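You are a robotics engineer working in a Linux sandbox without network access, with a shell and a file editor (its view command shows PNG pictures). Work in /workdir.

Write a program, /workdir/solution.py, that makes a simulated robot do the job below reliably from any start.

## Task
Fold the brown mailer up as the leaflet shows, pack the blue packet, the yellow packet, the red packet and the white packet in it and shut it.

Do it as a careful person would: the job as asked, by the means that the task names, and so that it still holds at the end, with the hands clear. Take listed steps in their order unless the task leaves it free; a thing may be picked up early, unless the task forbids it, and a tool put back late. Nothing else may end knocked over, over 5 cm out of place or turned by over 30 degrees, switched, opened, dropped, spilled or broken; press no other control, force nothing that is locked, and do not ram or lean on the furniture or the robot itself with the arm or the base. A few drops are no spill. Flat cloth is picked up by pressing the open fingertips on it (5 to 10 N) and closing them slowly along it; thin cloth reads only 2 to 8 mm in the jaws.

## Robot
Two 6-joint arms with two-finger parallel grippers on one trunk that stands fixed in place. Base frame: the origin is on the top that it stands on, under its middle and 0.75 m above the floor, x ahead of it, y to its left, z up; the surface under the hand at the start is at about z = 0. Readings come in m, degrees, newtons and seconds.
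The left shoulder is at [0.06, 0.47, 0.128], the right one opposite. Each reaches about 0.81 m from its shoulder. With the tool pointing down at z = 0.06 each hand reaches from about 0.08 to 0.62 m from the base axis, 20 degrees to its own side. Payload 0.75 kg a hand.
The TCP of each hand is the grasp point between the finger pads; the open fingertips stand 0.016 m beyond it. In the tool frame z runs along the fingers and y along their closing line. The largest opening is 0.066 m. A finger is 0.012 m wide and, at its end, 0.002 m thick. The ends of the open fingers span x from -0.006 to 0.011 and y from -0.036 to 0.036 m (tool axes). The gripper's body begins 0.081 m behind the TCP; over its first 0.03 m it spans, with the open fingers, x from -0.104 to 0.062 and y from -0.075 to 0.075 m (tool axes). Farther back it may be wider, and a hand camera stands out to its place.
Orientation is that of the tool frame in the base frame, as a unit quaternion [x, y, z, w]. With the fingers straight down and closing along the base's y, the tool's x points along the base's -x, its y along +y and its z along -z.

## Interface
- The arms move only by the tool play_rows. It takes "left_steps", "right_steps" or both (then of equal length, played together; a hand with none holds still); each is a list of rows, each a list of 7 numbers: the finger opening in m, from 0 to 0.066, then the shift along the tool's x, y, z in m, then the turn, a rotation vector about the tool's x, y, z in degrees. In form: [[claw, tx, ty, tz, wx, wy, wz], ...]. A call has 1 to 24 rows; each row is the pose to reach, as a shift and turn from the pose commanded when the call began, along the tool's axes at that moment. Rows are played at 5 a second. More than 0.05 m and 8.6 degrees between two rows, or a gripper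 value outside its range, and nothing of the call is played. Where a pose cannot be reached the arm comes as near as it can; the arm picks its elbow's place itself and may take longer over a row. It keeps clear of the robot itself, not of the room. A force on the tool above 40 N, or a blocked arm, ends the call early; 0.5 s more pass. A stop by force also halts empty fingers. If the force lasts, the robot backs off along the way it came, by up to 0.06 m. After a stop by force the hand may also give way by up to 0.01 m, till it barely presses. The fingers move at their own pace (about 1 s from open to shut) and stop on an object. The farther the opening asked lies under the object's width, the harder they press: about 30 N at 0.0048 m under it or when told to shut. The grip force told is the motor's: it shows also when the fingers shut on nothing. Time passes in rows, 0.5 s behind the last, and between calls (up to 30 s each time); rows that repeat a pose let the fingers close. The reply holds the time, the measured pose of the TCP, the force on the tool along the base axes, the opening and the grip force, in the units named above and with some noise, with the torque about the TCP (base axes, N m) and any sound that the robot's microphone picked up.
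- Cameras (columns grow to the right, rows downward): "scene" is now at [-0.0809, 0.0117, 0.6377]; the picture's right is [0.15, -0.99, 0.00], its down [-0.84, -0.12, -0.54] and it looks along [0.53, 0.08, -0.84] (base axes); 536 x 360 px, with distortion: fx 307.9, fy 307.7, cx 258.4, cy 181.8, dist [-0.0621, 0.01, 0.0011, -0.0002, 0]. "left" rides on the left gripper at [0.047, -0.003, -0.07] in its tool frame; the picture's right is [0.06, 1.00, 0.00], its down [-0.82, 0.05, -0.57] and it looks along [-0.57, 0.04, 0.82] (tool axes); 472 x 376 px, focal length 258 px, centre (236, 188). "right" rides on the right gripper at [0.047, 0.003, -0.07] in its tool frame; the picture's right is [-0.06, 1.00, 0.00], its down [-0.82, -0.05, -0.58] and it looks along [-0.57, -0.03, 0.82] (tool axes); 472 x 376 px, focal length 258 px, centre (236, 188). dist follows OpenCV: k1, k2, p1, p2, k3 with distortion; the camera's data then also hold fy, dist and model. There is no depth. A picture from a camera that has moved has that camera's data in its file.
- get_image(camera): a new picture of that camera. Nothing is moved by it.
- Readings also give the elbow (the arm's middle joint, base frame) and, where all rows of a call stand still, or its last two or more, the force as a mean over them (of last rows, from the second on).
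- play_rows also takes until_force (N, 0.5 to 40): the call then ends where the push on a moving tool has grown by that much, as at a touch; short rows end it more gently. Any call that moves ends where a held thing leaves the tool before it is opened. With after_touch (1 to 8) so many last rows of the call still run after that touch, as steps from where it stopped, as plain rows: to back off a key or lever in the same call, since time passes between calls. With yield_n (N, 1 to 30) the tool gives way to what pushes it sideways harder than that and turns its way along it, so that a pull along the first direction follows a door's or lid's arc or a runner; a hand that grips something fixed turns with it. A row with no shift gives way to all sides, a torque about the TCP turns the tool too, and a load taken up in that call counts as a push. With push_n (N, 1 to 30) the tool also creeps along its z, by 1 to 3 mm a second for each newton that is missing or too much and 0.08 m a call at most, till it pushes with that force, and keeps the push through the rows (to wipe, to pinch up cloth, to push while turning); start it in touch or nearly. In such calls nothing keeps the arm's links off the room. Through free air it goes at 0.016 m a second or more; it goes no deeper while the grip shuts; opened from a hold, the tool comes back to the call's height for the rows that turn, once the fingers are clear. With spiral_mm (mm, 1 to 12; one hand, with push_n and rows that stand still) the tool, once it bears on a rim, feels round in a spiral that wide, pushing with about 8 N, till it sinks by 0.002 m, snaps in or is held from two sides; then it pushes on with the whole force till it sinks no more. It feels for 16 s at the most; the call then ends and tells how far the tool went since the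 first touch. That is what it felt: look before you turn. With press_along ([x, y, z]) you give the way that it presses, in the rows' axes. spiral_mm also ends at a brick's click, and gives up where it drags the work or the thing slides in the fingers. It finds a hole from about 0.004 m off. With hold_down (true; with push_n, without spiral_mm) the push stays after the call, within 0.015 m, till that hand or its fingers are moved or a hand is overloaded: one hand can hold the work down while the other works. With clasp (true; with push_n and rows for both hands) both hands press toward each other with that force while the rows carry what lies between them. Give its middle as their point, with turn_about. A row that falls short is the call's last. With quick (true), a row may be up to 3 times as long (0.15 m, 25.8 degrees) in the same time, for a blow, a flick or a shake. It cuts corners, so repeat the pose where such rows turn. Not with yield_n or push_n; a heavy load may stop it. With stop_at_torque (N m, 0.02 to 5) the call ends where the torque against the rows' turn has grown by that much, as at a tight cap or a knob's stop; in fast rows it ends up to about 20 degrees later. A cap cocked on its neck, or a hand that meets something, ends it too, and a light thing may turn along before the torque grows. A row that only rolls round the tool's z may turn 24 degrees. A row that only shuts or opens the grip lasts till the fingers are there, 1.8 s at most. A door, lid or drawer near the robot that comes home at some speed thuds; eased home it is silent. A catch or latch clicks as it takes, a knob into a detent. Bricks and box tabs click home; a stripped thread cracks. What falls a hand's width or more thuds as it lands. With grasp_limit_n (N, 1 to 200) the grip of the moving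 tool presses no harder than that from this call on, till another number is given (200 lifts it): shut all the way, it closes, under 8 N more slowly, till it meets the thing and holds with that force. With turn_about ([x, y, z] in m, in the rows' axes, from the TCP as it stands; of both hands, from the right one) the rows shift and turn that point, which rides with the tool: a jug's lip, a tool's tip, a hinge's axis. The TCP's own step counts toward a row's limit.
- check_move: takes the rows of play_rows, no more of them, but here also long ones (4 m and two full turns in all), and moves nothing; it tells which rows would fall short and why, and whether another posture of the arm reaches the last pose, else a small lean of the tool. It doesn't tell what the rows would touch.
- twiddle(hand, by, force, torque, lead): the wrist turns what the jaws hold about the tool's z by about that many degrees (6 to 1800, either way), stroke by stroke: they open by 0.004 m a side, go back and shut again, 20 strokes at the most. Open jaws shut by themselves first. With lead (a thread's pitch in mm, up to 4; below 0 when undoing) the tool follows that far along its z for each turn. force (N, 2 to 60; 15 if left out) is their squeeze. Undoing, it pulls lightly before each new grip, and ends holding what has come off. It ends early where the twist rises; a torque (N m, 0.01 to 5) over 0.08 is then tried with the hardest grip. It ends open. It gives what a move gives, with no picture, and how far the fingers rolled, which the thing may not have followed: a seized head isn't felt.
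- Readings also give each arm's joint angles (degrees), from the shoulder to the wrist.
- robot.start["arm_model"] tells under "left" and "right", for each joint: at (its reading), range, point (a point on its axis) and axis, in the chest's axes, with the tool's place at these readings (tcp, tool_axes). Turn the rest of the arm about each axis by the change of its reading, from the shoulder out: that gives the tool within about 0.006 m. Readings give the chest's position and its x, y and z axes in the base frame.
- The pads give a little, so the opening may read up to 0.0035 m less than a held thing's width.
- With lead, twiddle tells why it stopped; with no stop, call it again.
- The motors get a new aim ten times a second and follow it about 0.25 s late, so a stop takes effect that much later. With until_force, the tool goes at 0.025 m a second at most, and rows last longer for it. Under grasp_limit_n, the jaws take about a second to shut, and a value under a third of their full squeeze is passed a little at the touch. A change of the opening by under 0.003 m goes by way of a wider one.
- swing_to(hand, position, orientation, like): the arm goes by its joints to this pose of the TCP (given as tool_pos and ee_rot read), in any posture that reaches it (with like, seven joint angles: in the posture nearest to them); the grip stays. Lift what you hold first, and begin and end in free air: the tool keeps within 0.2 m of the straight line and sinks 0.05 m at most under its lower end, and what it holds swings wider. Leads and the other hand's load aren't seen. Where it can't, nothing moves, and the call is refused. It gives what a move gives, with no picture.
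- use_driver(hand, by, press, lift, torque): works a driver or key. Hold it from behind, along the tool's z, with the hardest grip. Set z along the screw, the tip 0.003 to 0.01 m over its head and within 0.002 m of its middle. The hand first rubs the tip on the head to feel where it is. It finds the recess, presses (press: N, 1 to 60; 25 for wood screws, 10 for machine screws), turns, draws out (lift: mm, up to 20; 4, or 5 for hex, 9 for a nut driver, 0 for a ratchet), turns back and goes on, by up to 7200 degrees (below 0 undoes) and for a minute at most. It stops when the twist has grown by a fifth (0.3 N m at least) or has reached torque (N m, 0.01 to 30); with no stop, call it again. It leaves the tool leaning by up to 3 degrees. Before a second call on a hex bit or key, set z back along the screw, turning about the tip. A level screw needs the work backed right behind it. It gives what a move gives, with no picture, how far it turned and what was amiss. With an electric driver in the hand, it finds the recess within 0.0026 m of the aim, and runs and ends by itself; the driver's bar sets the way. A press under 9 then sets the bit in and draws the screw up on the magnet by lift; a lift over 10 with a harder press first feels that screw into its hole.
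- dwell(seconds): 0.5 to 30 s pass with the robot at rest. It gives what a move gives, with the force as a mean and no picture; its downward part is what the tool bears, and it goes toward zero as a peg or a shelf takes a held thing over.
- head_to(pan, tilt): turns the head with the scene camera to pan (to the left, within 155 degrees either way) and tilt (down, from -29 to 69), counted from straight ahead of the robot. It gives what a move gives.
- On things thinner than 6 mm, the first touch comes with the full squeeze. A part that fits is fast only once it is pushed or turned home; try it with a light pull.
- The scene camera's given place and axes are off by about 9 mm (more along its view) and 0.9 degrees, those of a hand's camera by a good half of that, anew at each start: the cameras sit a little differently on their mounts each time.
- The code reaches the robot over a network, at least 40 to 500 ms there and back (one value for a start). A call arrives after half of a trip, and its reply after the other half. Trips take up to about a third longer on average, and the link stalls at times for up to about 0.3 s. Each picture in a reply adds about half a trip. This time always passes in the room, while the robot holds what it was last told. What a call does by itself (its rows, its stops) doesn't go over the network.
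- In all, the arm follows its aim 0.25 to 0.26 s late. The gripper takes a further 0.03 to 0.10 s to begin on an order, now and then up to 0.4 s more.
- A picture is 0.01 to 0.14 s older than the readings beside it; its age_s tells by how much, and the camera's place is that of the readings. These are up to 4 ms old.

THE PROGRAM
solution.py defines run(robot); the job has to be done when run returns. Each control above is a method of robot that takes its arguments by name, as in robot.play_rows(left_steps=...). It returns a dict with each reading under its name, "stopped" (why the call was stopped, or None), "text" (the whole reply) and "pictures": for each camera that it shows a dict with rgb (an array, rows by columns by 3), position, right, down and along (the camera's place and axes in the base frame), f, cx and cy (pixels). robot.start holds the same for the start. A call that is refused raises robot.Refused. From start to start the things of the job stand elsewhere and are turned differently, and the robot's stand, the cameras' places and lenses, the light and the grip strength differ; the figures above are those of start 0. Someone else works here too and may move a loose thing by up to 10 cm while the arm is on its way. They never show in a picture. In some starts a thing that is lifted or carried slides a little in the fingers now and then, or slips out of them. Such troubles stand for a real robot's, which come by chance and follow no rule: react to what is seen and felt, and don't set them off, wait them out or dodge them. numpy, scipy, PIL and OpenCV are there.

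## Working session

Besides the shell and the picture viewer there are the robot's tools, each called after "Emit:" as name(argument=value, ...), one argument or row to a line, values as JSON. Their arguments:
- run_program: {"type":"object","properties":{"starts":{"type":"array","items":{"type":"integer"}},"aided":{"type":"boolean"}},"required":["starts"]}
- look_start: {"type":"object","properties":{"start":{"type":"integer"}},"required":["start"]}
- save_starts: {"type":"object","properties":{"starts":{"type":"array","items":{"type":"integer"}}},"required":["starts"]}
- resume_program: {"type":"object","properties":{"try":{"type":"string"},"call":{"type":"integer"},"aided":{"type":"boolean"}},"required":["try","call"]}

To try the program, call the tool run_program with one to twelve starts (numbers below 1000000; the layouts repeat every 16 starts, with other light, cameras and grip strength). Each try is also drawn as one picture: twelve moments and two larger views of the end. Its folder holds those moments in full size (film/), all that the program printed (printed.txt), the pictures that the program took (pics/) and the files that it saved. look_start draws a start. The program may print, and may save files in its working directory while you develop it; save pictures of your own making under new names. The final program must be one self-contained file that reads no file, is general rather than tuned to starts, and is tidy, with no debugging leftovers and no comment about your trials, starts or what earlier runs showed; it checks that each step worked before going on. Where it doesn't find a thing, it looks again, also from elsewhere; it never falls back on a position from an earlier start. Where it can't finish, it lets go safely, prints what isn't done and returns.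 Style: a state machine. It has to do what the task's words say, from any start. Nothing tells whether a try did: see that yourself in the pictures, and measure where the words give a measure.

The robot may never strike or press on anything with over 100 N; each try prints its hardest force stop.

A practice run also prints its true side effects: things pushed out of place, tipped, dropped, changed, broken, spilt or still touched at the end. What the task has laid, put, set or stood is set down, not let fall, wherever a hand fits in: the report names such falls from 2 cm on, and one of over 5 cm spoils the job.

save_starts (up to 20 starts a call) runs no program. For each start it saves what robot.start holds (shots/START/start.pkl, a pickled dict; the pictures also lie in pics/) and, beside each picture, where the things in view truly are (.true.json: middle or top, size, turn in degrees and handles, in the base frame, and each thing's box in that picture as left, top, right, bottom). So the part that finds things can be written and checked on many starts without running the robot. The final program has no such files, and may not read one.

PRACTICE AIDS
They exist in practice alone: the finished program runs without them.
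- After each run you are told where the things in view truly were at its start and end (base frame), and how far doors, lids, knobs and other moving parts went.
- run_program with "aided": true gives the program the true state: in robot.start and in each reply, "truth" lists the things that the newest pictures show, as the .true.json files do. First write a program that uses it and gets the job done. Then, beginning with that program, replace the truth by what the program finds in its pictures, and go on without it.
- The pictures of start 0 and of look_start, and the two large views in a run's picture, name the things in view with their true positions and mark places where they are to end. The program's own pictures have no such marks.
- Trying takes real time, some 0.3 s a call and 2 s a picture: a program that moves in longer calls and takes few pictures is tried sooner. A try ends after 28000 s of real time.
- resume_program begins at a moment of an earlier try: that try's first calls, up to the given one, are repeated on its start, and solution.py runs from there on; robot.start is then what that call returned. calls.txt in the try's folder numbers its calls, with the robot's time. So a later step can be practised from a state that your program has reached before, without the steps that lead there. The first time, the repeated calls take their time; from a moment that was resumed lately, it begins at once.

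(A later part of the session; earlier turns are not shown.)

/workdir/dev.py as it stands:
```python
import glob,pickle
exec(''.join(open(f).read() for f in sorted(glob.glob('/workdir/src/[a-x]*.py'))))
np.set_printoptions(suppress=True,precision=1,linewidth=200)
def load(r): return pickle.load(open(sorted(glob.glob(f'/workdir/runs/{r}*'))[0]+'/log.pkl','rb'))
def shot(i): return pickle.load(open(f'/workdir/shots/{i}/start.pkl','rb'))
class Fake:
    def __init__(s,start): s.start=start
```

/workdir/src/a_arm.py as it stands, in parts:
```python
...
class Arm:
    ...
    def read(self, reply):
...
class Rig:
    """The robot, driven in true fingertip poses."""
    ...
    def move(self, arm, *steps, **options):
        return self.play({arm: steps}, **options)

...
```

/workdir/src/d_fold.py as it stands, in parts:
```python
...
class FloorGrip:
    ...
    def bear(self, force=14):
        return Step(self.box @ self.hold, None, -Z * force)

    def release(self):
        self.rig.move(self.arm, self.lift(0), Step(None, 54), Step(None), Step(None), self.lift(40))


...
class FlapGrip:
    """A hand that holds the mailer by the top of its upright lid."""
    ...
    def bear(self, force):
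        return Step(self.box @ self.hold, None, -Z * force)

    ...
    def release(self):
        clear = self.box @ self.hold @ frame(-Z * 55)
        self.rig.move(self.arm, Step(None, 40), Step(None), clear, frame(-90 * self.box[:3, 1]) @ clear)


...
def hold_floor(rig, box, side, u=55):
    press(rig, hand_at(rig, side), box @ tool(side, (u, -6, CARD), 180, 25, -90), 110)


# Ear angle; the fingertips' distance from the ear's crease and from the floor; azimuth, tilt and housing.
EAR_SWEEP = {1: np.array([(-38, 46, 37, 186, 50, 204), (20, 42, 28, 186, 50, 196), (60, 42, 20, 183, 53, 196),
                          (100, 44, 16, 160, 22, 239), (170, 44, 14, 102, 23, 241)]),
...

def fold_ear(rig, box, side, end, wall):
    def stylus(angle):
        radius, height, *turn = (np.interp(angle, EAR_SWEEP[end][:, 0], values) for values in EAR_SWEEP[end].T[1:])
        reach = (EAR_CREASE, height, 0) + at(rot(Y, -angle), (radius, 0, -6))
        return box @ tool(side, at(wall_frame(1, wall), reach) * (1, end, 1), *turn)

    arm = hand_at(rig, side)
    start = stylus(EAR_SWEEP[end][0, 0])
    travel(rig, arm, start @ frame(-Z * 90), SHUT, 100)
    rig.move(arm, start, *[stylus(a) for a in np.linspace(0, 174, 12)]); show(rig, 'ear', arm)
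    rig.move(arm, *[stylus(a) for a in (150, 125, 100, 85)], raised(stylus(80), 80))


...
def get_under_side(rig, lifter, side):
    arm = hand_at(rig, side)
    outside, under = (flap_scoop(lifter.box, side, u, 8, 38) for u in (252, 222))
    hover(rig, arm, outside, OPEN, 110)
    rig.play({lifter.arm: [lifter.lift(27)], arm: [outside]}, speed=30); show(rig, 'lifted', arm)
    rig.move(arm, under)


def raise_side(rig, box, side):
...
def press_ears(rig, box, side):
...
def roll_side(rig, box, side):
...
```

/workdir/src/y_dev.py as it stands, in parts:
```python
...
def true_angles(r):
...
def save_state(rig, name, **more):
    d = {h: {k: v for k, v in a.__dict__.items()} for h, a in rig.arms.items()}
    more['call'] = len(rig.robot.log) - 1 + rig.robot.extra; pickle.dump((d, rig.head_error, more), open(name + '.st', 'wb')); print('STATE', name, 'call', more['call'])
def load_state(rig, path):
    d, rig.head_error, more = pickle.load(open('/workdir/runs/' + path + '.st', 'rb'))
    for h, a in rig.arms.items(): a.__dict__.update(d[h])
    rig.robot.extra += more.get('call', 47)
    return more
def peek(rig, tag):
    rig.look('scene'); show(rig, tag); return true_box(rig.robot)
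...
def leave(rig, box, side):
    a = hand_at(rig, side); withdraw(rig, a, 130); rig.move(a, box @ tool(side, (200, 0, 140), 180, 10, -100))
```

```bash
cd /workdir && cat src/bb_view.py src/e_pack.py src/y_dev.py
```

```text
# ---------------------------------------------------------------- pictures

def sample(image, pixels):
    p = np.float32(pixels).reshape(len(pixels), -1, 2)
    if not len(p):
        return np.zeros(pixels.shape[:-1] + image.shape[2:])
    values = cv2.remap(np.float32(image), p[..., 0], p[..., 1], cv2.INTER_LINEAR)
    return values.reshape(pixels.shape[:-1] + image.shape[2:])


class View:
    """A picture, the frame of its camera, and which of its pixels show card and which the mat."""

    def __init__(self, picture, camera, arm=None):
        self.picture, self.camera, self.arm = picture, camera, arm
        self.q = arm.q.copy() if arm else None
        self.rgb = np.float32(picture['rgb'])
        r, g, b = cv2.GaussianBlur(self.rgb, (0, 0), 1.0).transpose(2, 0, 1)
        self.card = np.float32((r > g) & (g > 1.1 * b) & (r > 50) & (r < 1.6 * g) & (b > 0.35 * r) & (r > 1.3 * b))
        self.mat = np.float32((g > 1.3 * r + 3) & (g > 0.85 * b))

    def project(self, points, camera=None):
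        p = self.picture
        local = at(inv(self.camera if camera is None else camera), points)
        x, y = (np.clip(local[..., k] / np.maximum(local[..., 2], 1), -3, 3) for k in (0, 1))
        if 'dist' in p:
            k1, k2, p1, p2, k3 = p['dist']
            r = x * x + y * y
            x, y = x * k + 2 * p1 * x * y + p2 * (r + 2 * x * x), y * k + p1 * (r + 2 * y * y) + 2 * p2 * x * y
        return np.stack([x * p['f'] + p['cx'] - .5, y * p.get('fy', p['f']) + p['cy'] - .5], -1)

    def inside(self, pixels, margin=2):
        return np.all((pixels >= margin) & (pixels <= np.array(self.rgb.shape[1::-1]) - 1 - margin), axis=-1)

    def normals(self, points, tangents, outward):
        """Pixels of points on edges, and the edges' outward normals in the picture."""
        pixels = self.project(points)
        n = unit((self.project(points + .1 * tangents) - pixels)[:, ::-1] * [1, -1])
        return pixels, n * np.sign(np.sum((self.project(points + .1 * outward) - pixels) * n, 1))[:, None]


# Points of a model, the pixels at which their edges were found, and those edges' normals.
Match = namedtuple('Match', 'points pixels normals')


def misfit(view, match, camera):
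    return np.sum((view.project(match.points, camera) - match.pixels) * match.normals, 1)


def along_edges(corners, spacing=5.0, inset=2.5):
    """Points along a chain of corners, and the chain's direction at each."""
    points, tangents = [], []
    corners = np.array(corners, float)
    for a, b in zip(corners, corners[1:]):
        length = np.linalg.norm(b - a)
        if length > 3 * inset:
            for t in np.linspace(inset, length - inset, max(2, int(length / spacing))):
                points.append(a + unit(b - a) * t)
                tangents.append(unit(b - a))
    return np.array(points), np.array(tangents)


# ---------------------------------------------------------------- the flat blank
# Its frame: origin under the middle of the floor, x to the right wall, y to the lid.

RIGHT_OUTLINE = (
    [(0, -118.3), (7.8, -121.5), (11, -129.3), (104, -129.3)],
    [(106, -127.7), (143, -125.7), (167.5, -113.5), (167.5, -73)],
    [(173, -64.2), (239, -61.3), (239, -48), (242, -46), (242, -24.5), (239, -22.5), (239, 22.5),
     (242, 24.5), (242, 46), (239, 48), (239, 61.3), (173, 64.2)],
    [(167.5, 73), (167.5, 114), (143, 126.3), (110, 128.5)],
    [(104, 135.7), (114, 140), (124, 147), (132, 156), (140, 167), (152, 188), (152, 235), (98.5, 252)],
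    [(93, 261), (93, 298), (87.7, 310.7), (75, 316), (0, 316)])


def blank_edges():
    chains = [[(x, y, 0) for x, y in c] for c in RIGHT_OUTLINE] + [[(-x, y, 0) for x, y in c[::-1]] for c in RIGHT_OUTLINE]
    points, tangents = (np.vstack(part) for part in zip(*map(along_edges, chains)))
    return points, tangents, np.cross(tangents, Z)


EDGE_POINTS, EDGE_TANGENTS, EDGE_OUTWARD = blank_edges()


def outline_score(view, places, band, camera=None, shifts=np.zeros((1, 2))):
    """For each place or pixel shift: how much of the outline has card within it and mat without."""
    card = cv2.GaussianBlur(view.card - view.mat, (0, 0), 2)
    inner, outer = (sample(card, view.project(np.array([at(P, (EDGE_POINTS + side * band * EDGE_OUTWARD)[::2]) for P in places]), camera)
                           + shifts[:, None]) for side in (-1, 1))
    return np.mean(np.maximum(inner, 0) * np.maximum(-outer, 0) + np.minimum(inner, 0) - np.maximum(outer, 0), 1)


def find_blank(view):
    """Rough frame of the flat blank in a scene picture, or None."""
    cell, half = 8.0, 44
    xs, ys = np.arange(-400, 860, cell), np.arange(-600, 1000, cell)
    ground = np.stack(np.meshgrid(xs, ys, [CARD], indexing='ij'), -1)[:, :, 0]
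    plan = sample(view.card - view.mat, view.project(ground))
    right = np.vstack(RIGHT_OUTLINE)
    polygon = np.vstack([right, right[::-1] * [-1, 1]])
    best = (0, None)
    for yaw in range(0, 360, 3):
        shape = np.zeros((2 * half + 1,) * 2, np.float32)
        cv2.fillPoly(shape, [np.int32((polygon @ rot(Z, yaw)[:2, :2].T / cell + half)[:, ::-1] * 16)], 1, shift=4)
        scores = cv2.matchTemplate(plan, 2 * shape - cv2.dilate(shape, np.ones((7, 7))), cv2.TM_CCORR) / shape.sum()
        i, j = np.unravel_index(scores.argmax(), scores.shape)
        if scores[i, j] > best[0]:
            best = scores[i, j], flat(xs[i + half], ys[j + half], yaw)
    return best[1] if best[0] > 0.6 else None


def match_outline(view, place, search=0):
    """Finds the flat blank's outline in a picture, up to search pixels from where it is expected."""
    local = View(view.picture, inv(place) @ view.camera)
    if search:
        shifts = np.array(list(itertools.product(np.arange(-search, search + 1, 4.0), repeat=2)))
        rolled = [local.camera @ rot(Z, roll) for roll in (-6, -3, 0, 3, 6)]
        scores = np.array([outline_score(local, [np.eye(4)], 7, camera, shifts) for camera in rolled])
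        k, j = np.unravel_index(scores.argmax(), scores.shape)
        seen = EDGE_POINTS[local.inside(local.project(EDGE_POINTS, rolled[k]) + shifts[j])]
        wanted = local.project(seen, rolled[k]) + shifts[j]
        fit = least_squares(lambda a: np.r_[(local.project(seen, rolled[k] @ frame(a[:3], a[3:])) - wanted).ravel(), a[:3]], np.zeros(6))
        local.camera = rolled[k] @ frame(fit.x[:3], fit.x[3:])
    red = cv2.GaussianBlur(view.rgb[..., 0], (0, 0), 0.7)
    for reach in (20, 12, 6, 4, 3):
        facing = np.sum((local.camera[:3, 3] - EDGE_POINTS) * EDGE_OUTWARD, 1) > 0
        points = EDGE_POINTS + np.outer(np.where(facing, CARD / 2, CARD), Z)
        pixels, normals = local.normals(points, EDGE_TANGENTS, EDGE_OUTWARD)
        n = normals[:, None]
        line = pixels[:, None] + np.arange(-reach, reach + .1, .25)[:, None] * n
        drop = (sample(red, line - n) - sample(red, line + n)) * view.inside(line)
        drop *= (sample(view.card, line - 4 * n) > .5) * (sample(view.mat, line + 5 * n) > .5)
        found = drop.max(1) > 12
        if found.sum() < 40:
            return None
        match = Match(points[found], line[np.arange(len(line)), drop.argmax(1)][found], normals[found])
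        fit = least_squares(lambda a: np.r_[misfit(view, match, local.camera @ frame(a[:3], a[3:])), a * reach * .04],
                            np.zeros(6), loss='cauchy', f_scale=reach / 6)
        local.camera = local.camera @ frame(fit.x[:3], fit.x[3:])
    good = np.abs(misfit(view, match, local.camera)) < 1.5
    return Match(*(part[good] for part in match)) if good.mean() > 0.75 else None


# ---------------------------------------------------------------- calibration

FINGER_OUTLINE = [(13, 41.5, -20), (8.4, 34, 0), (8.4, 33, 0), (-1.8, 33, 0), (-8.5, 34.2, -30)]
ARM_SPREAD = np.r_[1.5, 1, 1, 3, 3, 3, 1.5, 1.5, 1.5, 4, 4, 8, .5, .5, .5]
HEAD_SPREAD = np.r_[5, 5, 15, .8, .8, .8]


def match_fingers(views, mount):
    """Finds the open fingers' ends, which stand still through all pictures of a hand camera."""
    view = View(views[0].picture, mount)
    light = np.mean([np.log(v.rgb.max(2) + np.ptp(v.rgb, axis=2) + 10) for v in views], 0)
    points, tangents = along_edges(FINGER_OUTLINE, 1.2, 1.5)
    points, tangents = (np.vstack([part, part * [1, -1, 1]]) for part in (points, tangents))
    middle = np.outer(np.sign(points[:, 1]), [0, 35, 0]) - 5 * Z
    pixels, normals = view.normals(points, tangents, unit(points - middle))
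    shifts = np.array(list(itertools.product(np.arange(-14, 14.1, .7), np.arange(-14, 14.1, .7), np.arange(-15, 15.1, 2.5))))
    soft = cv2.GaussianBlur(light, (0, 0), 1.5)
    tried = view.project(points - shifts[:, None] @ mount[:3, :3].T)
    rise = np.clip(sample(soft, tried + 3 * normals) - sample(soft, tried - 3 * normals), -.6, .6)
    n = normals[:, None]
    line = tried[rise.sum(1).argmax()][:, None] + np.arange(-5, 5.1, .25)[:, None] * n
    sharp = cv2.GaussianBlur(np.exp(light), (0, 0), 0.8)
    rise = sample(sharp, line + n) - sample(sharp, line - n)
    return Match(points, line[np.arange(len(line)), rise.argmax(1)], normals)


class Survey:
    """Fits the arms' joint offsets, the cameras' mounts and the blank's places to all pictures of it."""

    def __init__(self, rig):
        self.rig, self.places, self.sightings, self.fingers = rig, [], [], {}

    @property
    def place(self):
        return flat(*self.places[-1])

    def new_place(self, place):
        self.places.append(np.array([*place[:2, 3], heading(place[:3, 0])]))

    def add(self, view, search=0):
        match = match_outline(view, self.place, search)
        if match:
            self.sightings.append((view, len(self.places) - 1, match))
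        return match is not None

    def count(self, arm):
        return sum(view.arm is arm for view, _, _ in self.sightings)

    def solve(self):
        rig = self.rig

        def split(a):
            return dict(zip(HANDS, (a[:15], a[15:30]))), a[30:36], a[36:].reshape(-1, 3)

        def errors(a):
            arms, head, places = split(a)
            mounts = {h: rig.arms[h].mount @ frame(v[9:12], v[12:]) for h, v in arms.items()}
            parts = [misfit(view, match, mounts[h]) for h, (view, match) in self.fingers.items()]
            for view, k, match in self.sightings:
                if view.arm:
                    h = view.arm.hand
                    camera = frame(arms[h][6:9]) @ forward(h, view.q + arms[h][:6]) @ mounts[h]
                else:
                    camera = camera_frame(view.picture) @ frame(head[:3], head[3:])
                parts.append(misfit(view, match, inv(flat(*places[k])) @ camera))
            e = np.concatenate(parts)
            return np.r_[e / (1 + e * e / 4) ** .25 / 3, arms['left'] / ARM_SPREAD, arms['right'] / ARM_SPREAD, head / HEAD_SPREAD]

        start = np.concatenate([np.r_[arm.offsets, arm.shift, arm.mount_error] for arm in rig.arms.values()] + [rig.head_error] + self.places)
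        fit = least_squares(errors, start, method='lm', max_nfev=15 * len(start))
        arms, rig.head_error, places = split(fit.x)
        self.places = list(places)
        for h, values in arms.items():
            rig.arms[h].calibrate(values)
        return 3 * np.median(np.abs(fit.fun))


# ---------------------------------------------------------------- packets

PACKET = np.array([65, 42, 16.])


def packet_grip(arm, place):
    """Astride a packet's width, turned the way that suits the wrist and leaning out where it is far."""
    outward = place[:3, 3] - SHOULDER[arm.hand]
    along = heading(outward) + wrap(heading(place[:3, 0]) - heading(outward), 180)
    tilt = np.clip((np.hypot(*outward[:2]) - 500) / 4, 0, 30)
    return grip(place[:3, 3] + 4 * Z, lean(along, tilt))


def pick(rig, arm, place):
    pose = packet_grip(arm, place)
    hover(rig, arm, raised(pose, 20), OPEN, 110)
    rig.move(arm, pose, Step(None, 34), Step(None), Step(None), raised(pose, 40))


def put(rig, arm, place):
    pose = packet_grip(arm, place)
    hover(rig, arm, pose, None, 110)
    rig.move(arm, pose, Step(None, 54), Step(None), raised(pose, 80))


import pickle, sys, os, traceback
np.set_printoptions(suppress=True, precision=1, linewidth=200)
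class Logged:
    def __init__(s, robot):
        s._r = robot; s.start = s.last = robot.start; s.Refused = robot.Refused; s.log = [('start', {}, robot.start)]; s.said = s.extra = 0
        if 'left' not in s.start.get('pictures', {}) or 'left_tool_pos' not in s.start:
            s.extra = 4; s.start = dict(robot.dwell(seconds=0.5)); s.start['pictures'] = {c: robot.get_image(camera=c)['pictures'][c] for c in ('left', 'right', 'scene')}
    def __getattr__(s, n):
        def f(**kw):
            r = getattr(s._r, n)(**kw); s.log.append((n, kw, r)); s.last = r
            if r.get('stopped'): print('STOP', len(s.log) - 1, r['stopped'])
            for w in ('out of reach', 'click', 'thud'):
                if w in r['text'] and n != 'check_move' and s.said < 8: s.said += w == 'out of reach'; print('TEXT', len(s.log) - 1, [l[:200] for l in r['text'].split('\n') if w in l])
            return r
        return f
    def save(s): pickle.dump(s.log, open('log.pkl', 'wb'))
SHOWN = {}
def true_angles(r):
    o = {}; T = r.get('truth', []); M = [t for t in T if t['name'] == 'brown mailer']
    for t in T:
        if M and t['name'].endswith(' ear'):
            ax = np.array(t['axis']); end = 1 if 'back' in t['name'] else -1; ax *= -end * (1 if 'right' in t['name'] else -1)
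            o['bw' if end > 0 else 'fw'] = round(heading((end * ax @ rot(Z, M[0]['yaw'])[:3, 1], ax[2])))
    for t in T:
        if 'now' in t and 'mailer' in t['name']: o[''.join(w[0] for w in t['name'].split()[2:])] = t['now']
    return o
def angles(r):
    o = ['M%d,%d,%d/%d/%d' % (*[round(1000 * c) for c in t['centre']], t['yaw'], t['tilt']) for t in r.get('truth', []) if t['name'] == 'brown mailer']
    if o == SHOWN.get('M'): o = []
    elif o: SHOWN['M'] = list(o)
    for k, v in sorted(true_angles(r).items()):
        if abs(v - SHOWN.get(k, 0)) > 1.6: SHOWN[k] = v; o.append('%s=%.0f' % (k, v))
    return ' '.join(o)
def show(rig, tag, *arms):
    print(len(rig.robot.log) - 1, tag, *['%s e%.0f,%.0f,%.0f F%.0f,%.0f,%.0f w%.1f' % (a.hand[0], *a.tip - a.goal[:3, 3], *a.force, a.width) for a in arms], angles(rig.robot.last))
def known(rig):
    rig.left.calibrate(np.r_[0.35, 0.25, -0.35, -3, -1.2, -0.5, 0, -0.6, 0, np.zeros(6)])
    rig.right.calibrate(np.r_[-0.45, 0, 0.4, -2.4, 2.15, 1.5, 0.3, 0.6, 0.5, np.zeros(6)])
    for a in rig.arms.values(): rig.swing(a, a.pose)
    return flat(143.2, 213.1, -96.1)
def run(robot):
    L = Logged(robot); sys.stdout = open('out.txt', 'w', buffering=1)
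    try: main(L)
    except Exception as e: print('EXC', repr(e), [(f.name, f.lineno) for f in traceback.extract_tb(e.__traceback__)][1:])
    finally: L.save()
def start_no(): return int(os.getcwd().split('start')[-1].split('_')[0])
def variant(): return start_no() // 16
def ang(robot, name): return ([t['now'] for t in robot.last.get('truth', []) if t['name'] == 'brown mailer ' + name] + [None])[0]
def true_thing(robot, name):
    for n, kw, r in robot.log[::-1]:
        for t in r.get('truth', []):
            if t['name'] == name: return flat(1000 * t['centre'][0], 1000 * t['centre'][1], t['yaw'])
def xyz(T): return np.r_[T[:2, 3], heading(T[:3, 0])]
def save_state(rig, name, **more):
    d = {h: {k: v for k, v in a.__dict__.items()} for h, a in rig.arms.items()}
    more['call'] = len(rig.robot.log) - 1 + rig.robot.extra; pickle.dump((d, rig.head_error, more), open(name + '.st', 'wb')); print('STATE', name, 'call', more['call'])
def load_state(rig, path):
    d, rig.head_error, more = pickle.load(open('/workdir/runs/' + path + '.st', 'rb'))
    for h, a in rig.arms.items(): a.__dict__.update(d[h])
    rig.robot.extra += more.get('call', 47)
    return more
def peek(rig, tag):
    rig.look('scene'); show(rig, tag); return true_box(rig.robot)
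def true_box(robot):
    if len(robot.log) < 2: robot.get_image(camera="scene")
    return true_thing(robot, 'brown mailer')
def park0(rig):
    for a, b in ((flat(277, -32, -87), flat(380, -280, -87)), (flat(112, -126, -33), flat(190, -310, 0))):
        pick(rig, rig.right, a); put(rig, rig.right, b)
    rig.move(rig.right, REST['right'])
def leave(rig, box, side):
    a = hand_at(rig, side); withdraw(rig, a, 130); rig.move(a, box @ tool(side, (200, 0, 140), 180, 10, -100))
```

```bash
cd /workdir && cat opt.py o1.py dry.py; cat ex/e18.py ex/e19.py ex/e15.py; cat mk.sh out.sh
```

```text
# offline optimiser of hand poses: margin(hand,T,gap,box,angles,touch) -> dict of clearances; search(fn,bounds)
exec(open('/workdir/plan.py').read())
from scipy.optimize import differential_evolution
from scipy.spatial import cKDTree
import functools
def shell(x,y,z,d=13):
    P=np.array(list(itertools.product(*[np.linspace(*a,max(2,int(abs(a[1]-a[0])/d)+1)) for a in (x,y,z)])))
    return P[((P==P.min(0))|(P==P.max(0))).any(1)]
BP=np.vstack([shell((-22,25),(-75,75),(-97,-112)),shell((-35,12),(-28,28),(-112,-215),18),shell((30,62),(-10,10),(-78,-100)),shell((-104,-50),(-22,22),(-105,-145),15)])
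@functools.lru_cache(None)
def FP(gap): return np.array([(x,s*(gap/2+t*w),-z) for z in (0,8,16,26,36,46,56,66,78,90) for a,b,w in [[np.interp(z,[0,16,30,45,60,75,90],v) for v in ([-2,-8,-11,-15,-18,-17,-15],[8,14,17,21,24,22,20],[2,6,10,15,20,25,25])]] for x in (a,(a+b)/2,b) for s in(-1,1) for t in (0,1)])
def planes(o):
    o=np.array(cv2.convexHull(np.float32(o))[:,0],float); e=np.roll(o,-1,0)-o; n=unit(e[:,::-1]*[1,-1]); n*=np.sign(((o-o.mean(0))*n).sum(1))[:,None]; return n,(n*o).sum(1)
PL={n:planes(p.outline) for n,p in PANELS.items()}
SHAFT=0
def pname(n): return n if isinstance(n,str) else n[0]+' RL'[n[1]]
class Scene:
    def __init__(s,box,angles): s.box=box; s.I={n:inv(F) for n,F in panel_frames(box,angles).items()}
def margin(hand,T,gap,sc,touch=(),other=None):
    q=inverse(hand,T)
    if q is None: return {'reach':-50}
    F=at(T,FP(round(gap))); B=at(T,BP); P=np.vstack([F,B]); k=len(F)
    m={'q5':(172-abs(q[5]))*1.2,'q4':min(q[4]-8,124-q[4]),'q3':(140-abs(q[3]))/2,'q2':(q[2]-45)/2,'table':B[:,2].min(),'pole':np.hypot(*P[:,:2].T).min()-45,'leaflet':(400+.45*P[:,2]-P[:,0]+np.maximum(P[:,1]-185,0)*3).min()+8}
    for n,I in sc.I.items():
        l=at(I,P); N,c=PL[n]; d=np.hypot(np.maximum((l[:,:2]@N.T-c).max(1),0),np.maximum(np.abs(l[:,2]-1.5)-1.5,0))
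        b=d[k:]; m['body:'+pname(n)]=b.min()-(b<5).sum()*.5
        if n in touch and SHAFT: f=l[48:k]; g=d[48:k]; m['shaft:'+pname(n)]=(g.min()-(g<2).sum()*.3)*SHAFT+6
        if n not in touch: f=d[:k]; m['finger:'+pname(n)]=(f.min()-(f<4).sum()*.5)*1.5
    if other is not None: m['hands']=other.query(P)[0].min()-6
    return m
def tree(T,gap): return cKDTree(at(T,np.vstack([FP(round(gap)),BP])))
def low(ms):
    o={}
    for m in ms:
        for k,v in m.items(): o[k]=min(v,o.get(k,1e9))
    return o
def brief(ms,n=5): return {k:round(v) for k,v in sorted(low(ms).items(),key=lambda a:a[1])[:n]}
def search(fn,bounds,iters=25,seed=0,extra=lambda p:0):
    def cost(p): v=np.array([x for m in fn(p) for x in m.values()]); return 3*np.log(np.exp(-np.clip(v,-60,60)/3).sum())+extra(p)
    r=differential_evolution(cost,bounds,maxiter=iters,popsize=7,seed=seed,polish=False,tol=0); print(np.round(r.x).astype(int).tolist(),brief(fn(r.x)),flush=True); return r.x
exec(open('/workdir/opt.py').read())
import sys; end=int(sys.argv[1]); box=flat(242,70,-90); K=(-35,20,60,100,170); SHAFT=2
A=(-35,-10,20,40,60,73,86,100,135,170); me,ot=('back','front')[::end]
SC={(s,a,w):Scene(box,{ot:70,me:w,(ot+' ear',s):88*(end>0),(me+' ear',s):max(a,0)+3}) for s in (1,-1) for a in A for w in (66,73)}
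def fn(p):
    o=[]
    for a in A:
        radius,h,az,tilt,hs=(np.interp(a,K,v) for v in ((46,42,42,44,44),(36,28,20,16,14),p[:5],p[5:10],p[10:15]))
        pt=at(wall_frame(1,68),(EAR_CREASE,h,0)+at(rot(Y,-a),(radius,0,-6)))*(1,end,1)
        for s,hd,w in ((1,'right',66),(-1,'left',73)):
            m=margin(hd,box@tool(s,pt,az,tilt,hs),1,SC[s,a,w],[(me+' ear',s)]*(a>-30)+[(ot+' ear',s),me]*(a>60))
            o.append({k:v for k,v in m.items() if a>30 or 'shaft' not in k})
    return o
G=[179,179,182,158,117,54,54,53,25,28,184,183,200,237,240] if end>0 else [170,175,185,195,215,45,45,35,30,25,160,160,160,160,155]
W=[20]*3+[25,25]+[12,12,15,10,10]+[25]*5
search(fn,[(g-w,g+w) for g,w in zip(G,W)],40,0,extra=lambda p:(np.abs(np.diff(p[10:15])).sum()+np.abs(np.diff(p[:5])).sum()+np.abs(np.diff(p[5:10])).sum())*.01)
# dry.py ex/eN.py : run an experiment against a fake rig, report joint ranges and clearances per call
import sys
exec(open('/workdir/opt.py').read()); ANG={}; exec(open('/workdir/src/y_dev.py').read())
import inspect
def pts(a,T,gap): return at(T,np.vstack(list(shape(gap).values())))
def fake_play(self, paths, speed=130, twist=6.0, **o):
    from scipy.spatial import cKDTree
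    steps={a:a.subdivide(p,speed/5,twist) for a,p in paths.items()}; msg={}
    for k in range(max(map(len,steps.values()))):
        for a,p in steps.items():
            st=p[min(k,len(p)-1)]; q0=a.goal_q.copy(); a.aim(st); a.q=a.goal_q.copy(); a.width=max(st.gap,2.5); a.force=np.array([0,0,30.]); P=pts(a,st.pose,st.gap)
            if not a.reaches(st.pose): msg[a.hand+' limit']=a.q.round()
            b=[f.frame.f_locals['box'] for f in inspect.stack(0) if f.function=='main'][0]
            if ANG:
                for n,v in margin(a.hand,st.pose,st.gap,Scene(b,ANG)).items():
                    if v<6 and (n[:4]=='body' or n[:6]=='finger' and n[7:10] in ('lid','win','fla')): msg[a.hand[0]+' '+n]=min(round(v),msg.get(a.hand[0]+' '+n,99))
            if np.abs(a.q-q0).max()>25: msg[a.hand+' jump']=a.q.round()
            for n,v,lim in (('pole',np.hypot(*P[:,:2].T).min(),60),('leaflet',(393+.45*P[:,2]-P[:,0]+1e3*(P[:,1]>185)+1e3*(P[:,2]>290)).min(),5),('low',min(at(st.pose,b)[:,2].min() for b in BODY.values()),12)):
                if v<lim: msg[a.hand+' '+n]=min(round(v),msg.get(a.hand+' '+n,99))
        d=cKDTree(pts(0,self.left.goal,self.left.gap)).query(pts(0,self.right.goal,self.right.gap))[0].min()
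        if d<22: msg['hands']=min(round(d),msg.get('hands',99))
    if msg: print([(f.function,f.lineno) for f in inspect.stack()[1:-1] if f.function!='move'],msg)
Rig.play=fake_play
def fake_swing(self,a,p): a.aim(Step(p,a.gap,np.zeros(3))); a.q=a.goal_q.copy()
Rig.swing=fake_swing; Rig.look=lambda s,c:None
class FR:
    start=shot(0); last={}; log=[]; extra=0
    def __getattr__(s,n): return lambda **k:None
def show(*a): pass
def save_state(*a,**k): pass
def peek(rig,tag): return inspect.stack()[1].frame.f_locals['g'].box if tag in('carried','under') else inspect.stack()[1].frame.f_locals.get('box',flat(253,77,-87))
exec(open(sys.argv[1]).read()); ANG.update(eval(sys.argv[2]) if len(sys.argv)>2 else {}); main(FR())
def main(robot):
    rig = Rig(robot); L, R = rig.left, rig.right; box = load_state(rig, '051_start0/carried')['box']
    for side in (1, -1):
        hold_floor(rig, box, -side)
        for end in (-1, 1): fold_ear(rig, box, side, end, 67 if end > 0 else 70)
        leave(rig, box, -side); box = peek(rig, 'ears')
    save_state(rig, 'ears', box=box)
    g = FlapGrip(rig, -1, box, 67); get_under_side(rig, g, 1); rig.move(L, g.bear(3), speed=40); g.release(); box = peek(rig, 'under')
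    hold_floor(rig, box, -1); box = peek(rig, 'held'); raise_side(rig, box, 1); leave(rig, box, -1)
    box = peek(rig, 'raised'); save_state(rig, 'raised', box=box)
    press_ears(rig, box, -1); box = peek(rig, 'pressed'); save_state(rig, 'pressed', box=box)
    roll_side(rig, box, 1)
def main(robot):
    rig = Rig(robot); L, R = rig.left, rig.right; box = load_state(rig, '051_start0/carried')['box']
    hold_floor(rig, box, -1); mv = rig.move
    def slow(arm, *steps, **o):
        if len(steps) < 12: return mv(arm, *steps, **o)
        steps = [steps[0], blend(steps[0], steps[1], .4), blend(steps[0], steps[1], .7), *steps[1:6]]
        for k, s in enumerate(steps):
            mv(arm, s); show(rig, str(at(inv(box), R.tip).round()), R)
            if k in (0, 3, 5): rig.look('scene')
        raise Trouble('x')
    rig.move = slow; fold_ear(rig, box, 1, 1, 67)
def main(robot):
    rig = Rig(robot); L, R = rig.left, rig.right; box = load_state(rig, '030_start0/free')['box']; rig.robot.extra = 4 + CALL
    g = FlapGrip(rig, -1, box, 73); g.carry(FRONT_PLACE); box = g.box = peek(rig, 'carried') @ np.eye(4); g.hold = inv(box) @ L.goal
    take_ear(rig, g, -1, 32, OPEN); rig.move(L, g.bear(4), speed=40); peek(rig, 'lowered'); grasp_ear(rig, box, -1); g.release(); box = peek(rig, 'grasped')
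    press(rig, L, box @ tool(-1, (20, 35, CARD), 180, 12, -90), 110); box = peek(rig, 'held')
    rig.move(R, Step(None, 14), Step(None), ear_grip(box, -1, 0).pose, Step(None, 0), Step(None), Step(None), speed=60); show(rig, 'regrasp', R); roll_wall(rig, box, -1, 0, 60); roll_wall(rig, box, -1, 60, 146); roll_wall(rig, box, -1, 146, 160); roll_wall(rig, box, -1, 160, 175); peek(rig, '175'); let_ear_go(rig, box, -1)
    box = peek(rig, 'walls'); save_state(rig, 'walls', box=box)
CALL=43
#!/bin/bash
export LC_ALL=C
# mk.sh exp.py : solution.py = sources + dev logger + experiment
cat src/[a-y]*.py $1 > solution.py; python3 -m py_compile solution.py
#!/bin/bash
N=$(ls runs | tail -1 | cut -c1-3); for d in $(ls -d runs/${N}_* | sort -t t -k3 -n); do echo "== $d"; if [ -n "$1" ]; then grep -E "$1" $d/out.txt; else cat $d/out.txt; fi | tail -n ${2:-400} | cut -c1-${3:-220}; done; date
```

```bash
cd /workdir && python3 - <<'E'
import re
s=open('src/d_fold.py').read()
a=s.index('EAR_SWEEP = {'); b=s.index('def fold_ear')
s=s[:a]+'''EAR_SWEEP = {1: np.array([(-34, 48, 26, 186, 56, 204), (10, 48, 16, 186, 56, 198), (60, 45, 16, 183, 54, 200),
                          (100, 43, 19, 160, 24, 239), (170, 43, 18, 102, 23, 241)]),
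             -1: np.array([(-38, 48, 28, 182, 47, 180), (10, 48, 17, 194, 47, 180), (60, 45, 17, 196, 47, 180),
                           (100, 44, 18, 199, 33, 180), (170, 44, 16, 200, 26, 180)])}


'''+s[b:]
open('src/d_fold.py','w').write(s)
E
python3 dry.py ex/e18.py "dict(back=74,front=74)"; ./mk.sh ex/e18.py
```

```text
[('travel', 615), ('fold_ear', 781), ('main', 5)] {'right jump': array([  66.,  -14.,  148.,   85.,   17., -101.])}
[('travel', 615), ('fold_ear', 781), ('main', 5)] {'right leaflet': 2}
[('fold_ear', 782), ('main', 5)] {'right leaflet': -13, 'right low': 8}
[('fold_ear', 782), ('main', 5)] {'left low': 8}
[('__init__', 710), ('main', 8)] {'l finger:flap': -16}
[('release', 727), ('main', 8)] {'l finger:flap': -8}
```

Emit:
resume_program(
  try="051_start0",
  call=91,
  aided=true,
)

```text
start 0: the program ran to its end; ended at 300 s after 76 calls; force stops 0; side effects: sample box left front ear is still touched; sample box left back ear is still touched; picture: runs/055_start0/film.png
truly, at the start (base frame, m): brown mailer middle [0.141, 0.218, 0.002], turned -96.0 degrees; blue packet middle [0.536, 0.188, 0.008], turned -158.0 degrees; brown mailer inside top [0.145, 0.217, 0.003], turned -96.0 degrees; yellow packet middle [0.277, -0.032, 0.008], turned -87.0 degrees; red packet middle [0.482, 0.345, 0.008], turned 49.0 degrees; white packet middle [0.112, -0.126, 0.008], turned -33.0 degrees; leaflet middle [0.494, -0.56, 0.133], turned -90.0 degrees; large grey hook middle [0.301, -0.376, 0.005], turned -10.0 degrees; brown mailer left back ear middle [0.251, 0.342, 0.002], turned to 0.0 degrees (shut 90.0, open 0.0); brown mailer left lid wing middle [0.348, 0.319, 0.002], turned to 0.0 degrees (shut 90.0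, open 0.0); brown mailer left wall top middle [0.158, 0.392, 0.002], turned to 0.0 degrees (shut 90.0, open 0.0); brown mailer left outer wall middle [0.155, 0.357, 0.002], turned to 0.0 degrees (shut 90.0, open 0.0); brown mailer left inner wall middle [0.162, 0.426, 0.002], turned to 0.0 degrees (shut 90.0, open 0.0); white neck cover middle [0.275, -0.26, 0.007], turned -78.0 degrees; brown mailer back wall middle [0.239, 0.208, 0.002], turned to -0.0 degrees (shut 90.0, open 0.0); brown mailer lid middle [0.335, 0.199, 0.002], turned to -0.0 degrees (shut 90.0, open 0.0)
truly, at the end (base frame, m): brown mailer middle [0.246, 0.077, 0.002], turned -90.0 degrees; brown mailer inside top [0.25, 0.077, 0.003], turned -90.0 degrees; yellow packet middle [0.385, -0.276, 0.008], turned -88.0 degrees; red packet middle [0.482, 0.345, 0.008], turned 49.0 degrees; white packet middle [0.196, -0.307, 0.016], turned 180.0 degrees; brown mailer right front ear middle [0.207, -0.035, 0.033], turned to 74.3 degrees (shut 90.0, open 0.0); brown mailer right back ear middle [0.286, -0.029, 0.035], turned to 87.7 degrees (shut 90.0, open 0.0); brown mailer left front ear middle [0.207, 0.191, 0.033], turned to 73.5 degrees (shut 90.0, open 0.0); brown mailer left back ear middle [0.287, 0.186, 0.035], turned to 83.5 degrees (shut 90.0, open 0.0); brown mailer right outer wall middle [0.246, -0.063, 0.002], turned to 0.0 degrees (shut 90.0, open 0.0); brown mailer left outer wall middle [0.246, 0.217, 0.002], turned to 0.1 degrees (shut 90.0, open 0.0); brown mailer right wall top middle [0.246, -0.097, 0.002], turned to 0.0 degrees (shut 90.0, open 0.0); brown mailer left wall top middle [0.247, 0.252, 0.002], turned to 0.2 degrees (shut 90.0, open 0.0); brown mailer left lid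 wing middle [0.329, 0.198, 0.13], turned to 0.6 degrees (shut 90.0, open 0.0); brown mailer front wall middle [0.178, 0.078, 0.033], turned to 87.3 degrees (shut 90.0, open 0.0); brown mailer back wall middle [0.316, 0.077, 0.033], turned to 83.3 degrees (shut 90.0, open 0.0)
truly, parts that move: brown mailer left back ear turns from 90 (shut) to 0 (open) degrees: 0 at the start, -1.2 to 163.5 on the way, 83.5 at the end; brown mailer left lid wing turns from 90 (shut) to 0 (open) degrees: 0 at the start, 0 to 0.6 on the way, 0.6 at the end; brown mailer left wall top turns from 90 (shut) to 0 (open) degrees: 0 at the start, 0 to 0.2 on the way, 0.2 at the end; brown mailer left outer wall turns from 90 (shut) to 0 (open) degrees: 0 at the start, 0 to 0.1 on the way, 0.1 at the end; brown mailer left inner wall turns from 90 (shut) to 0 (open) degrees: 0 at the start, 0 to 0.1 on the way, 0.1 at the end; brown mailer back wall turns from 90 (shut) to 0 (open) degrees: -0 at the start, -0 to 83.3 on the way, 83.3 at the end; brown mailer lid turns from 90 (shut) to 0 (open) degrees: -0 at the start, -0.3 to -0 on the way, -0.3 at the end; brown mailer tuck flap turns from 90 (shut) to 0 (open) degrees: -0.9 at the start, -0.9 to -0.9 on the way, -0.9 at the end
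```

```bash
cd /workdir && ./out.sh
```

```text
== runs/055_start0
8 ear r e2,-1,-2 F-3,-10,2 w0.0 M245,73,2/-90/0 bw=71 fw=72 lfe=-10 rfe=171
11 ear r e-1,-0,-2 F-5,-13,0 w0.0 bw=62 rbe=172 rfe=87
15 ears rbe=88
23 ear l e1,2,-1 F-3,7,2 w0.0 fw=70 lfe=169
26 ear l e-2,1,-3 F-4,9,1 w0.0 bw=58 lbe=164 lfe=86
30 ears lbe=83 rfe=82
STATE ears call 125
33 flap l e-1,-1,-1 F14,-8,2 w0.0 
36 lifted r e0,0,-2 F1,1,5 w65.9 
40 under M246,78,2/-90/0
46 held lfe=75
47 raised r e-1,-2,-2 F-6,-11,-2 w65.9 
51 raised lfe=73
STATE raised call 146
54 ear1 l e-0,0,-1 F5,-3,-6 w0.0 fw=78
55 ear1 l e-1,1,-0 F-1,-0,-7 w0.0 bw=72
56 ear2 l e-1,-0,1 F-1,3,14 w29.6 bw=79 fw=82 lbe=84
57 ear3 l e0,-0,1 F3,1,21 w21.5 bw=83 fw=86
58 pressed 
STATE pressed call 153
63 side r e0,-1,-1 F-4,-10,-2 w44.8 
65 side r e-1,-1,-0 F-5,-10,0 w55.5 
67 side r e0,-0,-0 F-6,-10,0 w55.5 
69 side r e1,-0,-0 F-2,-6,1 w45.9 rfe=74
70 side r e1,0,-1 F-4,-13,-0 w32.9 M246,77,2/-90/0
72 side r e1,1,1 F6,17,-2 w18.9 
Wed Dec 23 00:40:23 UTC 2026
```

```bash
cd /workdir && ls runs/055_start0/pics | grep png | tr '\n' ' '; cat crop.py; python3 crop.py 190 70 450 280 1.3 3 2; cat tr.py; python3 tr.py 055_start0 35 36 37 38 | cut -c1-200
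```

```text
122_scene.png 124_left.png 125_right.png 126_scene.png 143_scene.png 160_scene.png 171_scene.png 177_scene.png 182_scene.png 189_scene.png 196_scene.png 198_scene.png 200_scene.png 203_scene.png import sys,glob
from PIL import Image,ImageDraw
# crop.py x0 y0 x1 y1 scale cols [skip] [run] : crops of the newest run's scene pictures
a=sys.argv[1:]; b=[int(x) for x in a[:4]]; sc=float(a[4]); cols=int(a[5]); skip=int(a[6]) if len(a)>6 else 0
r=sorted(glob.glob('runs/'+(a[7] if len(a)>7 else '')+'*'))[-1]; fs=sorted(glob.glob(r+'/pics/*_scene.png'))[skip:]
fs or sys.exit("none")
W,H=int((b[2]-b[0])*sc),int((b[3]-b[1])*sc); o=Image.new('RGB',(W*min(cols,len(fs)),H*((len(fs)+cols-1)//cols)))
for k,f in enumerate(fs):
    i=Image.open(f).convert('RGB').crop(b).resize((W,H),Image.LANCZOS).point(lambda v:int(255*(v/255)**.75)); ImageDraw.Draw(i).text((2,2),f[-13:-10],fill=(255,255,0)); o.paste(i,(k%cols*W,k//cols*H))
o.save('v/m.png')
import sys
exec(open('/workdir/dev.py').read())
# tr.py RUN call... : true part centres, forces and opening at those calls of the run's own log
L=load(sys.argv[1])
for k in map(int,sys.argv[2:]):
    n,kw,r=L[k]
    print(k,n,'t',r.get('time_s'),*[f"{h[0]} {np.array(r[h+'_tool_pos'])*1000} F{r[h+'_force']} w{r[h+'_grip_width']*1000:.1f} g{r[h+'_grip_force']}" for h in HANDS if h+'_force' in r])
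    print('   ',' '.join((''.join(w[0] for w in t['name'].split()[2:]) or 'M')+':%d,%d,%d'%tuple(round(1000*c) for c in t['centre'])+('/%g'%t['now'] if 'now' in t else '') for t in r.get('truth',[]) if 'mailer' in t['name'] and 'centre' in t))
35 play_rows t 248.0 l [401.5 122.3 216.4] F[11.0, -6.4, 1.3] w0.0 g22.8 r [ 251.5 -158.1   54.2] F[0.4, 1.5, 3.9] w65.9 g0.0
    M:245,73,2 riw:246,-136,3/0 tf:430,74,188/-0.9 rwt:246,-102,2/0.2 row:246,-67,2/0.5 l:380,74,110/-0.2 rfe:197,-36,40/81.7 rbe:303,-33,43/87.8 llw:380,194,111/0.6
36 play_rows t 249.5 l [402.3 140.5 230.6] F[14.9, -8.2, 2.6] w0.0 g23.5 r [ 251.7 -158.6   42. ] F[1.3, 0.6, 5.1] w65.9 g0.1
    M:245,73,2 riw:246,-136,3/0 rwt:246,-102,2/0.2 tf:430,74,188/-0.9 row:246,-67,2/0.5 rfe:197,-36,40/81.7 rbe:303,-33,43/87.8 llw:380,194,111/0.6 l:380,74,110/-0.2
37 play_rows t 250.5 l [401.7 140.2 231.1] F[11.8, -7.1, 1.3] w0.0 g23.5 r [ 250.  -127.8   42. ] F[-5.3, -6.8, 0.8] w65.9 g0.0
    M:246,78,2 riw:245,-131,2/-0.1 rwt:245,-97,2/0.1 row:245,-62,2/0 tf:430,77,188/-0.9 rfe:196,-31,40/81.7 rbe:303,-29,43/87.7 llw:381,198,111/0.6 l:380,77,110/-0.3 rlw:381,-43,111/0.1
38 play_rows t 251.6 l [403.2 123.5 211.8] F[-12.9, 7.7, -3.2] w0.0 g23.4 r [ 250.5 -127.5   41.9] F[-4.2, -5.9, 2.7] w65.9 g0.0
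    M:246,78,2 riw:245,-131,2/-0.1 rwt:245,-97,2/0.1 tf:430,77,188/-0.9 row:245,-62,2/0 rfe:196,-31,40/81.7 rbe:303,-29,43/87.7 l:380,77,110/-0.3 llw:381,198,111/0.6 rlw:381,-43,111/0.1
```

View /workdir/v/m.png

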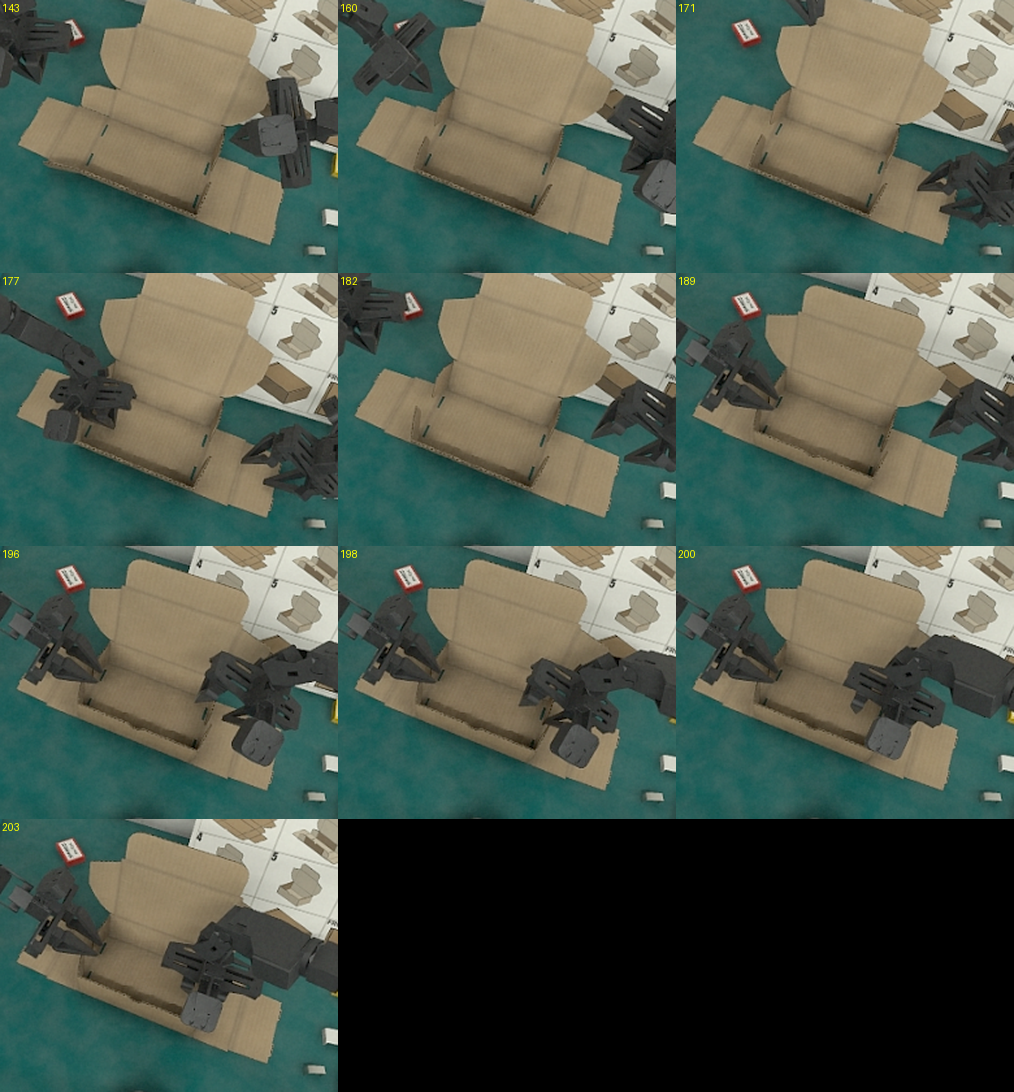

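```bash
cd /workdir && cat >> src/y_dev.py <<'E'
def last_angle(rig, k):
    for n, kw, r in rig.robot.log[::-1]:
        if k in true_angles(r): return true_angles(r)[k]
    return 70
E
cat > ex/e20.py <<'E'
def main(robot):
    rig = Rig(robot); L, R = rig.left, rig.right; box = load_state(rig, '055_start0/ears')['box']; box = peek(rig, 'start')
    g = FlapGrip(rig, -1, box, last_angle(rig, 'bw')); get_under_side(rig, g, 1); rig.move(L, g.bear(3), speed=40); g.release(); box = peek(rig, 'under')
    hold_floor(rig, box, -1); box = peek(rig, 'held'); raise_side(rig, box, 1); leave(rig, box, -1)
    box = peek(rig, 'raised'); save_state(rig, 'raised', box=box)
    press_ears(rig, box, -1); box = peek(rig, 'pressed'); save_state(rig, 'pressed', box=box)
    roll_side(rig, box, 1)
E
./mk.sh ex/e20.py
```

```text
(no output)
```

Emit:
resume_program(
  try="055_start0",
  call=125,
  aided=true,
)

```text
start 0: the program ran to its end; ended at 302 s after 47 calls; force stops 0; side effects: sample box right side is still touched; sample box right inner is still touched; sample box left front ear is still touched; sample box left back ear is still touched; picture: runs/056_start0/film.png
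truly, at the start (base frame, m): brown mailer middle [0.141, 0.218, 0.002], turned -96.0 degrees; blue packet middle [0.536, 0.188, 0.008], turned -158.0 degrees; brown mailer inside top [0.145, 0.217, 0.003], turned -96.0 degrees; yellow packet middle [0.277, -0.032, 0.008], turned -87.0 degrees; red packet middle [0.482, 0.345, 0.008], turned 49.0 degrees; white packet middle [0.112, -0.126, 0.008], turned -33.0 degrees; leaflet middle [0.494, -0.56, 0.133], turned -90.0 degrees; large grey hook middle [0.301, -0.376, 0.005], turned -10.0 degrees; brown mailer left back ear middle [0.251, 0.342, 0.002], turned to 0.0 degrees (shut 90.0, open 0.0); brown mailer left lid wing middle [0.348, 0.319, 0.002], turned to 0.0 degrees (shut 90.0, open 0.0); brown mailer left wall top middle [0.158, 0.392, 0.002], turned to 0.0 degrees (shut 90.0, open 0.0); brown mailer left outer wall middle [0.155, 0.357, 0.002], turned to 0.0 degrees (shut 90.0, open 0.0); brown mailer left inner wall middle [0.162, 0.426, 0.002], turned to 0.0 degrees (shut 90.0, open 0.0); white neck cover middle [0.275, -0.26, 0.007], turned -78.0 degrees; brown mailer back wall middle [0.239, 0.208, 0.002], turned to -0.0 degrees (shut 90.0, open 0.0); brown mailer lid middle [0.335, 0.199, 0.002], turned to -0.0 degrees (shut 90.0, open 0.0)
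truly, at the end (base frame, m): brown mailer middle [0.254, 0.076, 0.002], turned -89.0 degrees; brown mailer inside top [0.258, 0.076, 0.003], turned -89.0 degrees; yellow packet middle [0.385, -0.276, 0.008], turned -88.0 degrees; red packet middle [0.482, 0.345, 0.008], turned 49.0 degrees; white packet middle [0.196, -0.307, 0.016], turned 180.0 degrees; brown mailer right inner wall middle [0.256, -0.017, 0.039], turned to 99.0 degrees (shut 90.0, open 0.0); brown mailer right wall top middle [0.257, -0.031, 0.066], turned to 62.4 degrees (shut 90.0, open 0.0); brown mailer right outer wall middle [0.257, -0.033, 0.033], turned to 89.0 degrees (shut 90.0, open 0.0); brown mailer right front ear middle [0.216, -0.03, 0.035], turned to 89.4 degrees (shut 90.0, open 0.0); brown mailer right back ear middle [0.297, -0.029, 0.035], turned to 89.4 degrees (shut 90.0, open 0.0); brown mailer left front ear middle [0.21, 0.188, 0.035], turned to 73.5 degrees (shut 90.0, open 0.0); brown mailer left back ear middle [0.293, 0.185, 0.035], turned to 84.0 degrees (shut 90.0, open 0.0); brown mailer left outer wall middle [0.252, 0.216, 0.002], turned to 0.6 degrees (shut 90.0, open 0.0); brown mailer left wall top middle [0.251, 0.251, 0.002], turned to 0.3 degrees (shut 90.0, open 0.0); brown mailer left lid wing middle [0.336, 0.198, 0.13], turned to 0.6 degrees (shut 90.0, open 0.0); brown mailer right lid wing middle [0.341, -0.043, 0.13], turned to 0.1 degrees (shut 90.0, open 0.0)
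truly, parts that move: brown mailer left back ear turns from 90 (shut) to 0 (open) degrees: 0 at the start, -1.2 to 163.5 on the way, 84 at the end; brown mailer left lid wing turns from 90 (shut) to 0 (open) degrees: 0 at the start, 0 to 0.6 on the way, 0.6 at the end; brown mailer left wall top turns from 90 (shut) to 0 (open) degrees: 0 at the start, 0 to 0.3 on the way, 0.3 at the end; brown mailer left outer wall turns from 90 (shut) to 0 (open) degrees: 0 at the start, 0 to 1.6 on the way, 0.6 at the end; brown mailer left inner wall turns from 90 (shut) to 0 (open) degrees: 0 at the start, 0 to 0.2 on the way, 0.1 at the end; brown mailer back wall turns from 90 (shut) to 0 (open) degrees: -0 at the start, -0 to 82 on the way, 82 at the end; brown mailer lid turns from 90 (shut) to 0 (open) degrees: -0 at the start, -0.1 to -0 on the way, -0.1 at the end; brown mailer tuck flap turns from 90 (shut) to 0 (open) degrees: -0.9 at the start, -1.6 to -0.3 on the way, -0.6 at the end
```

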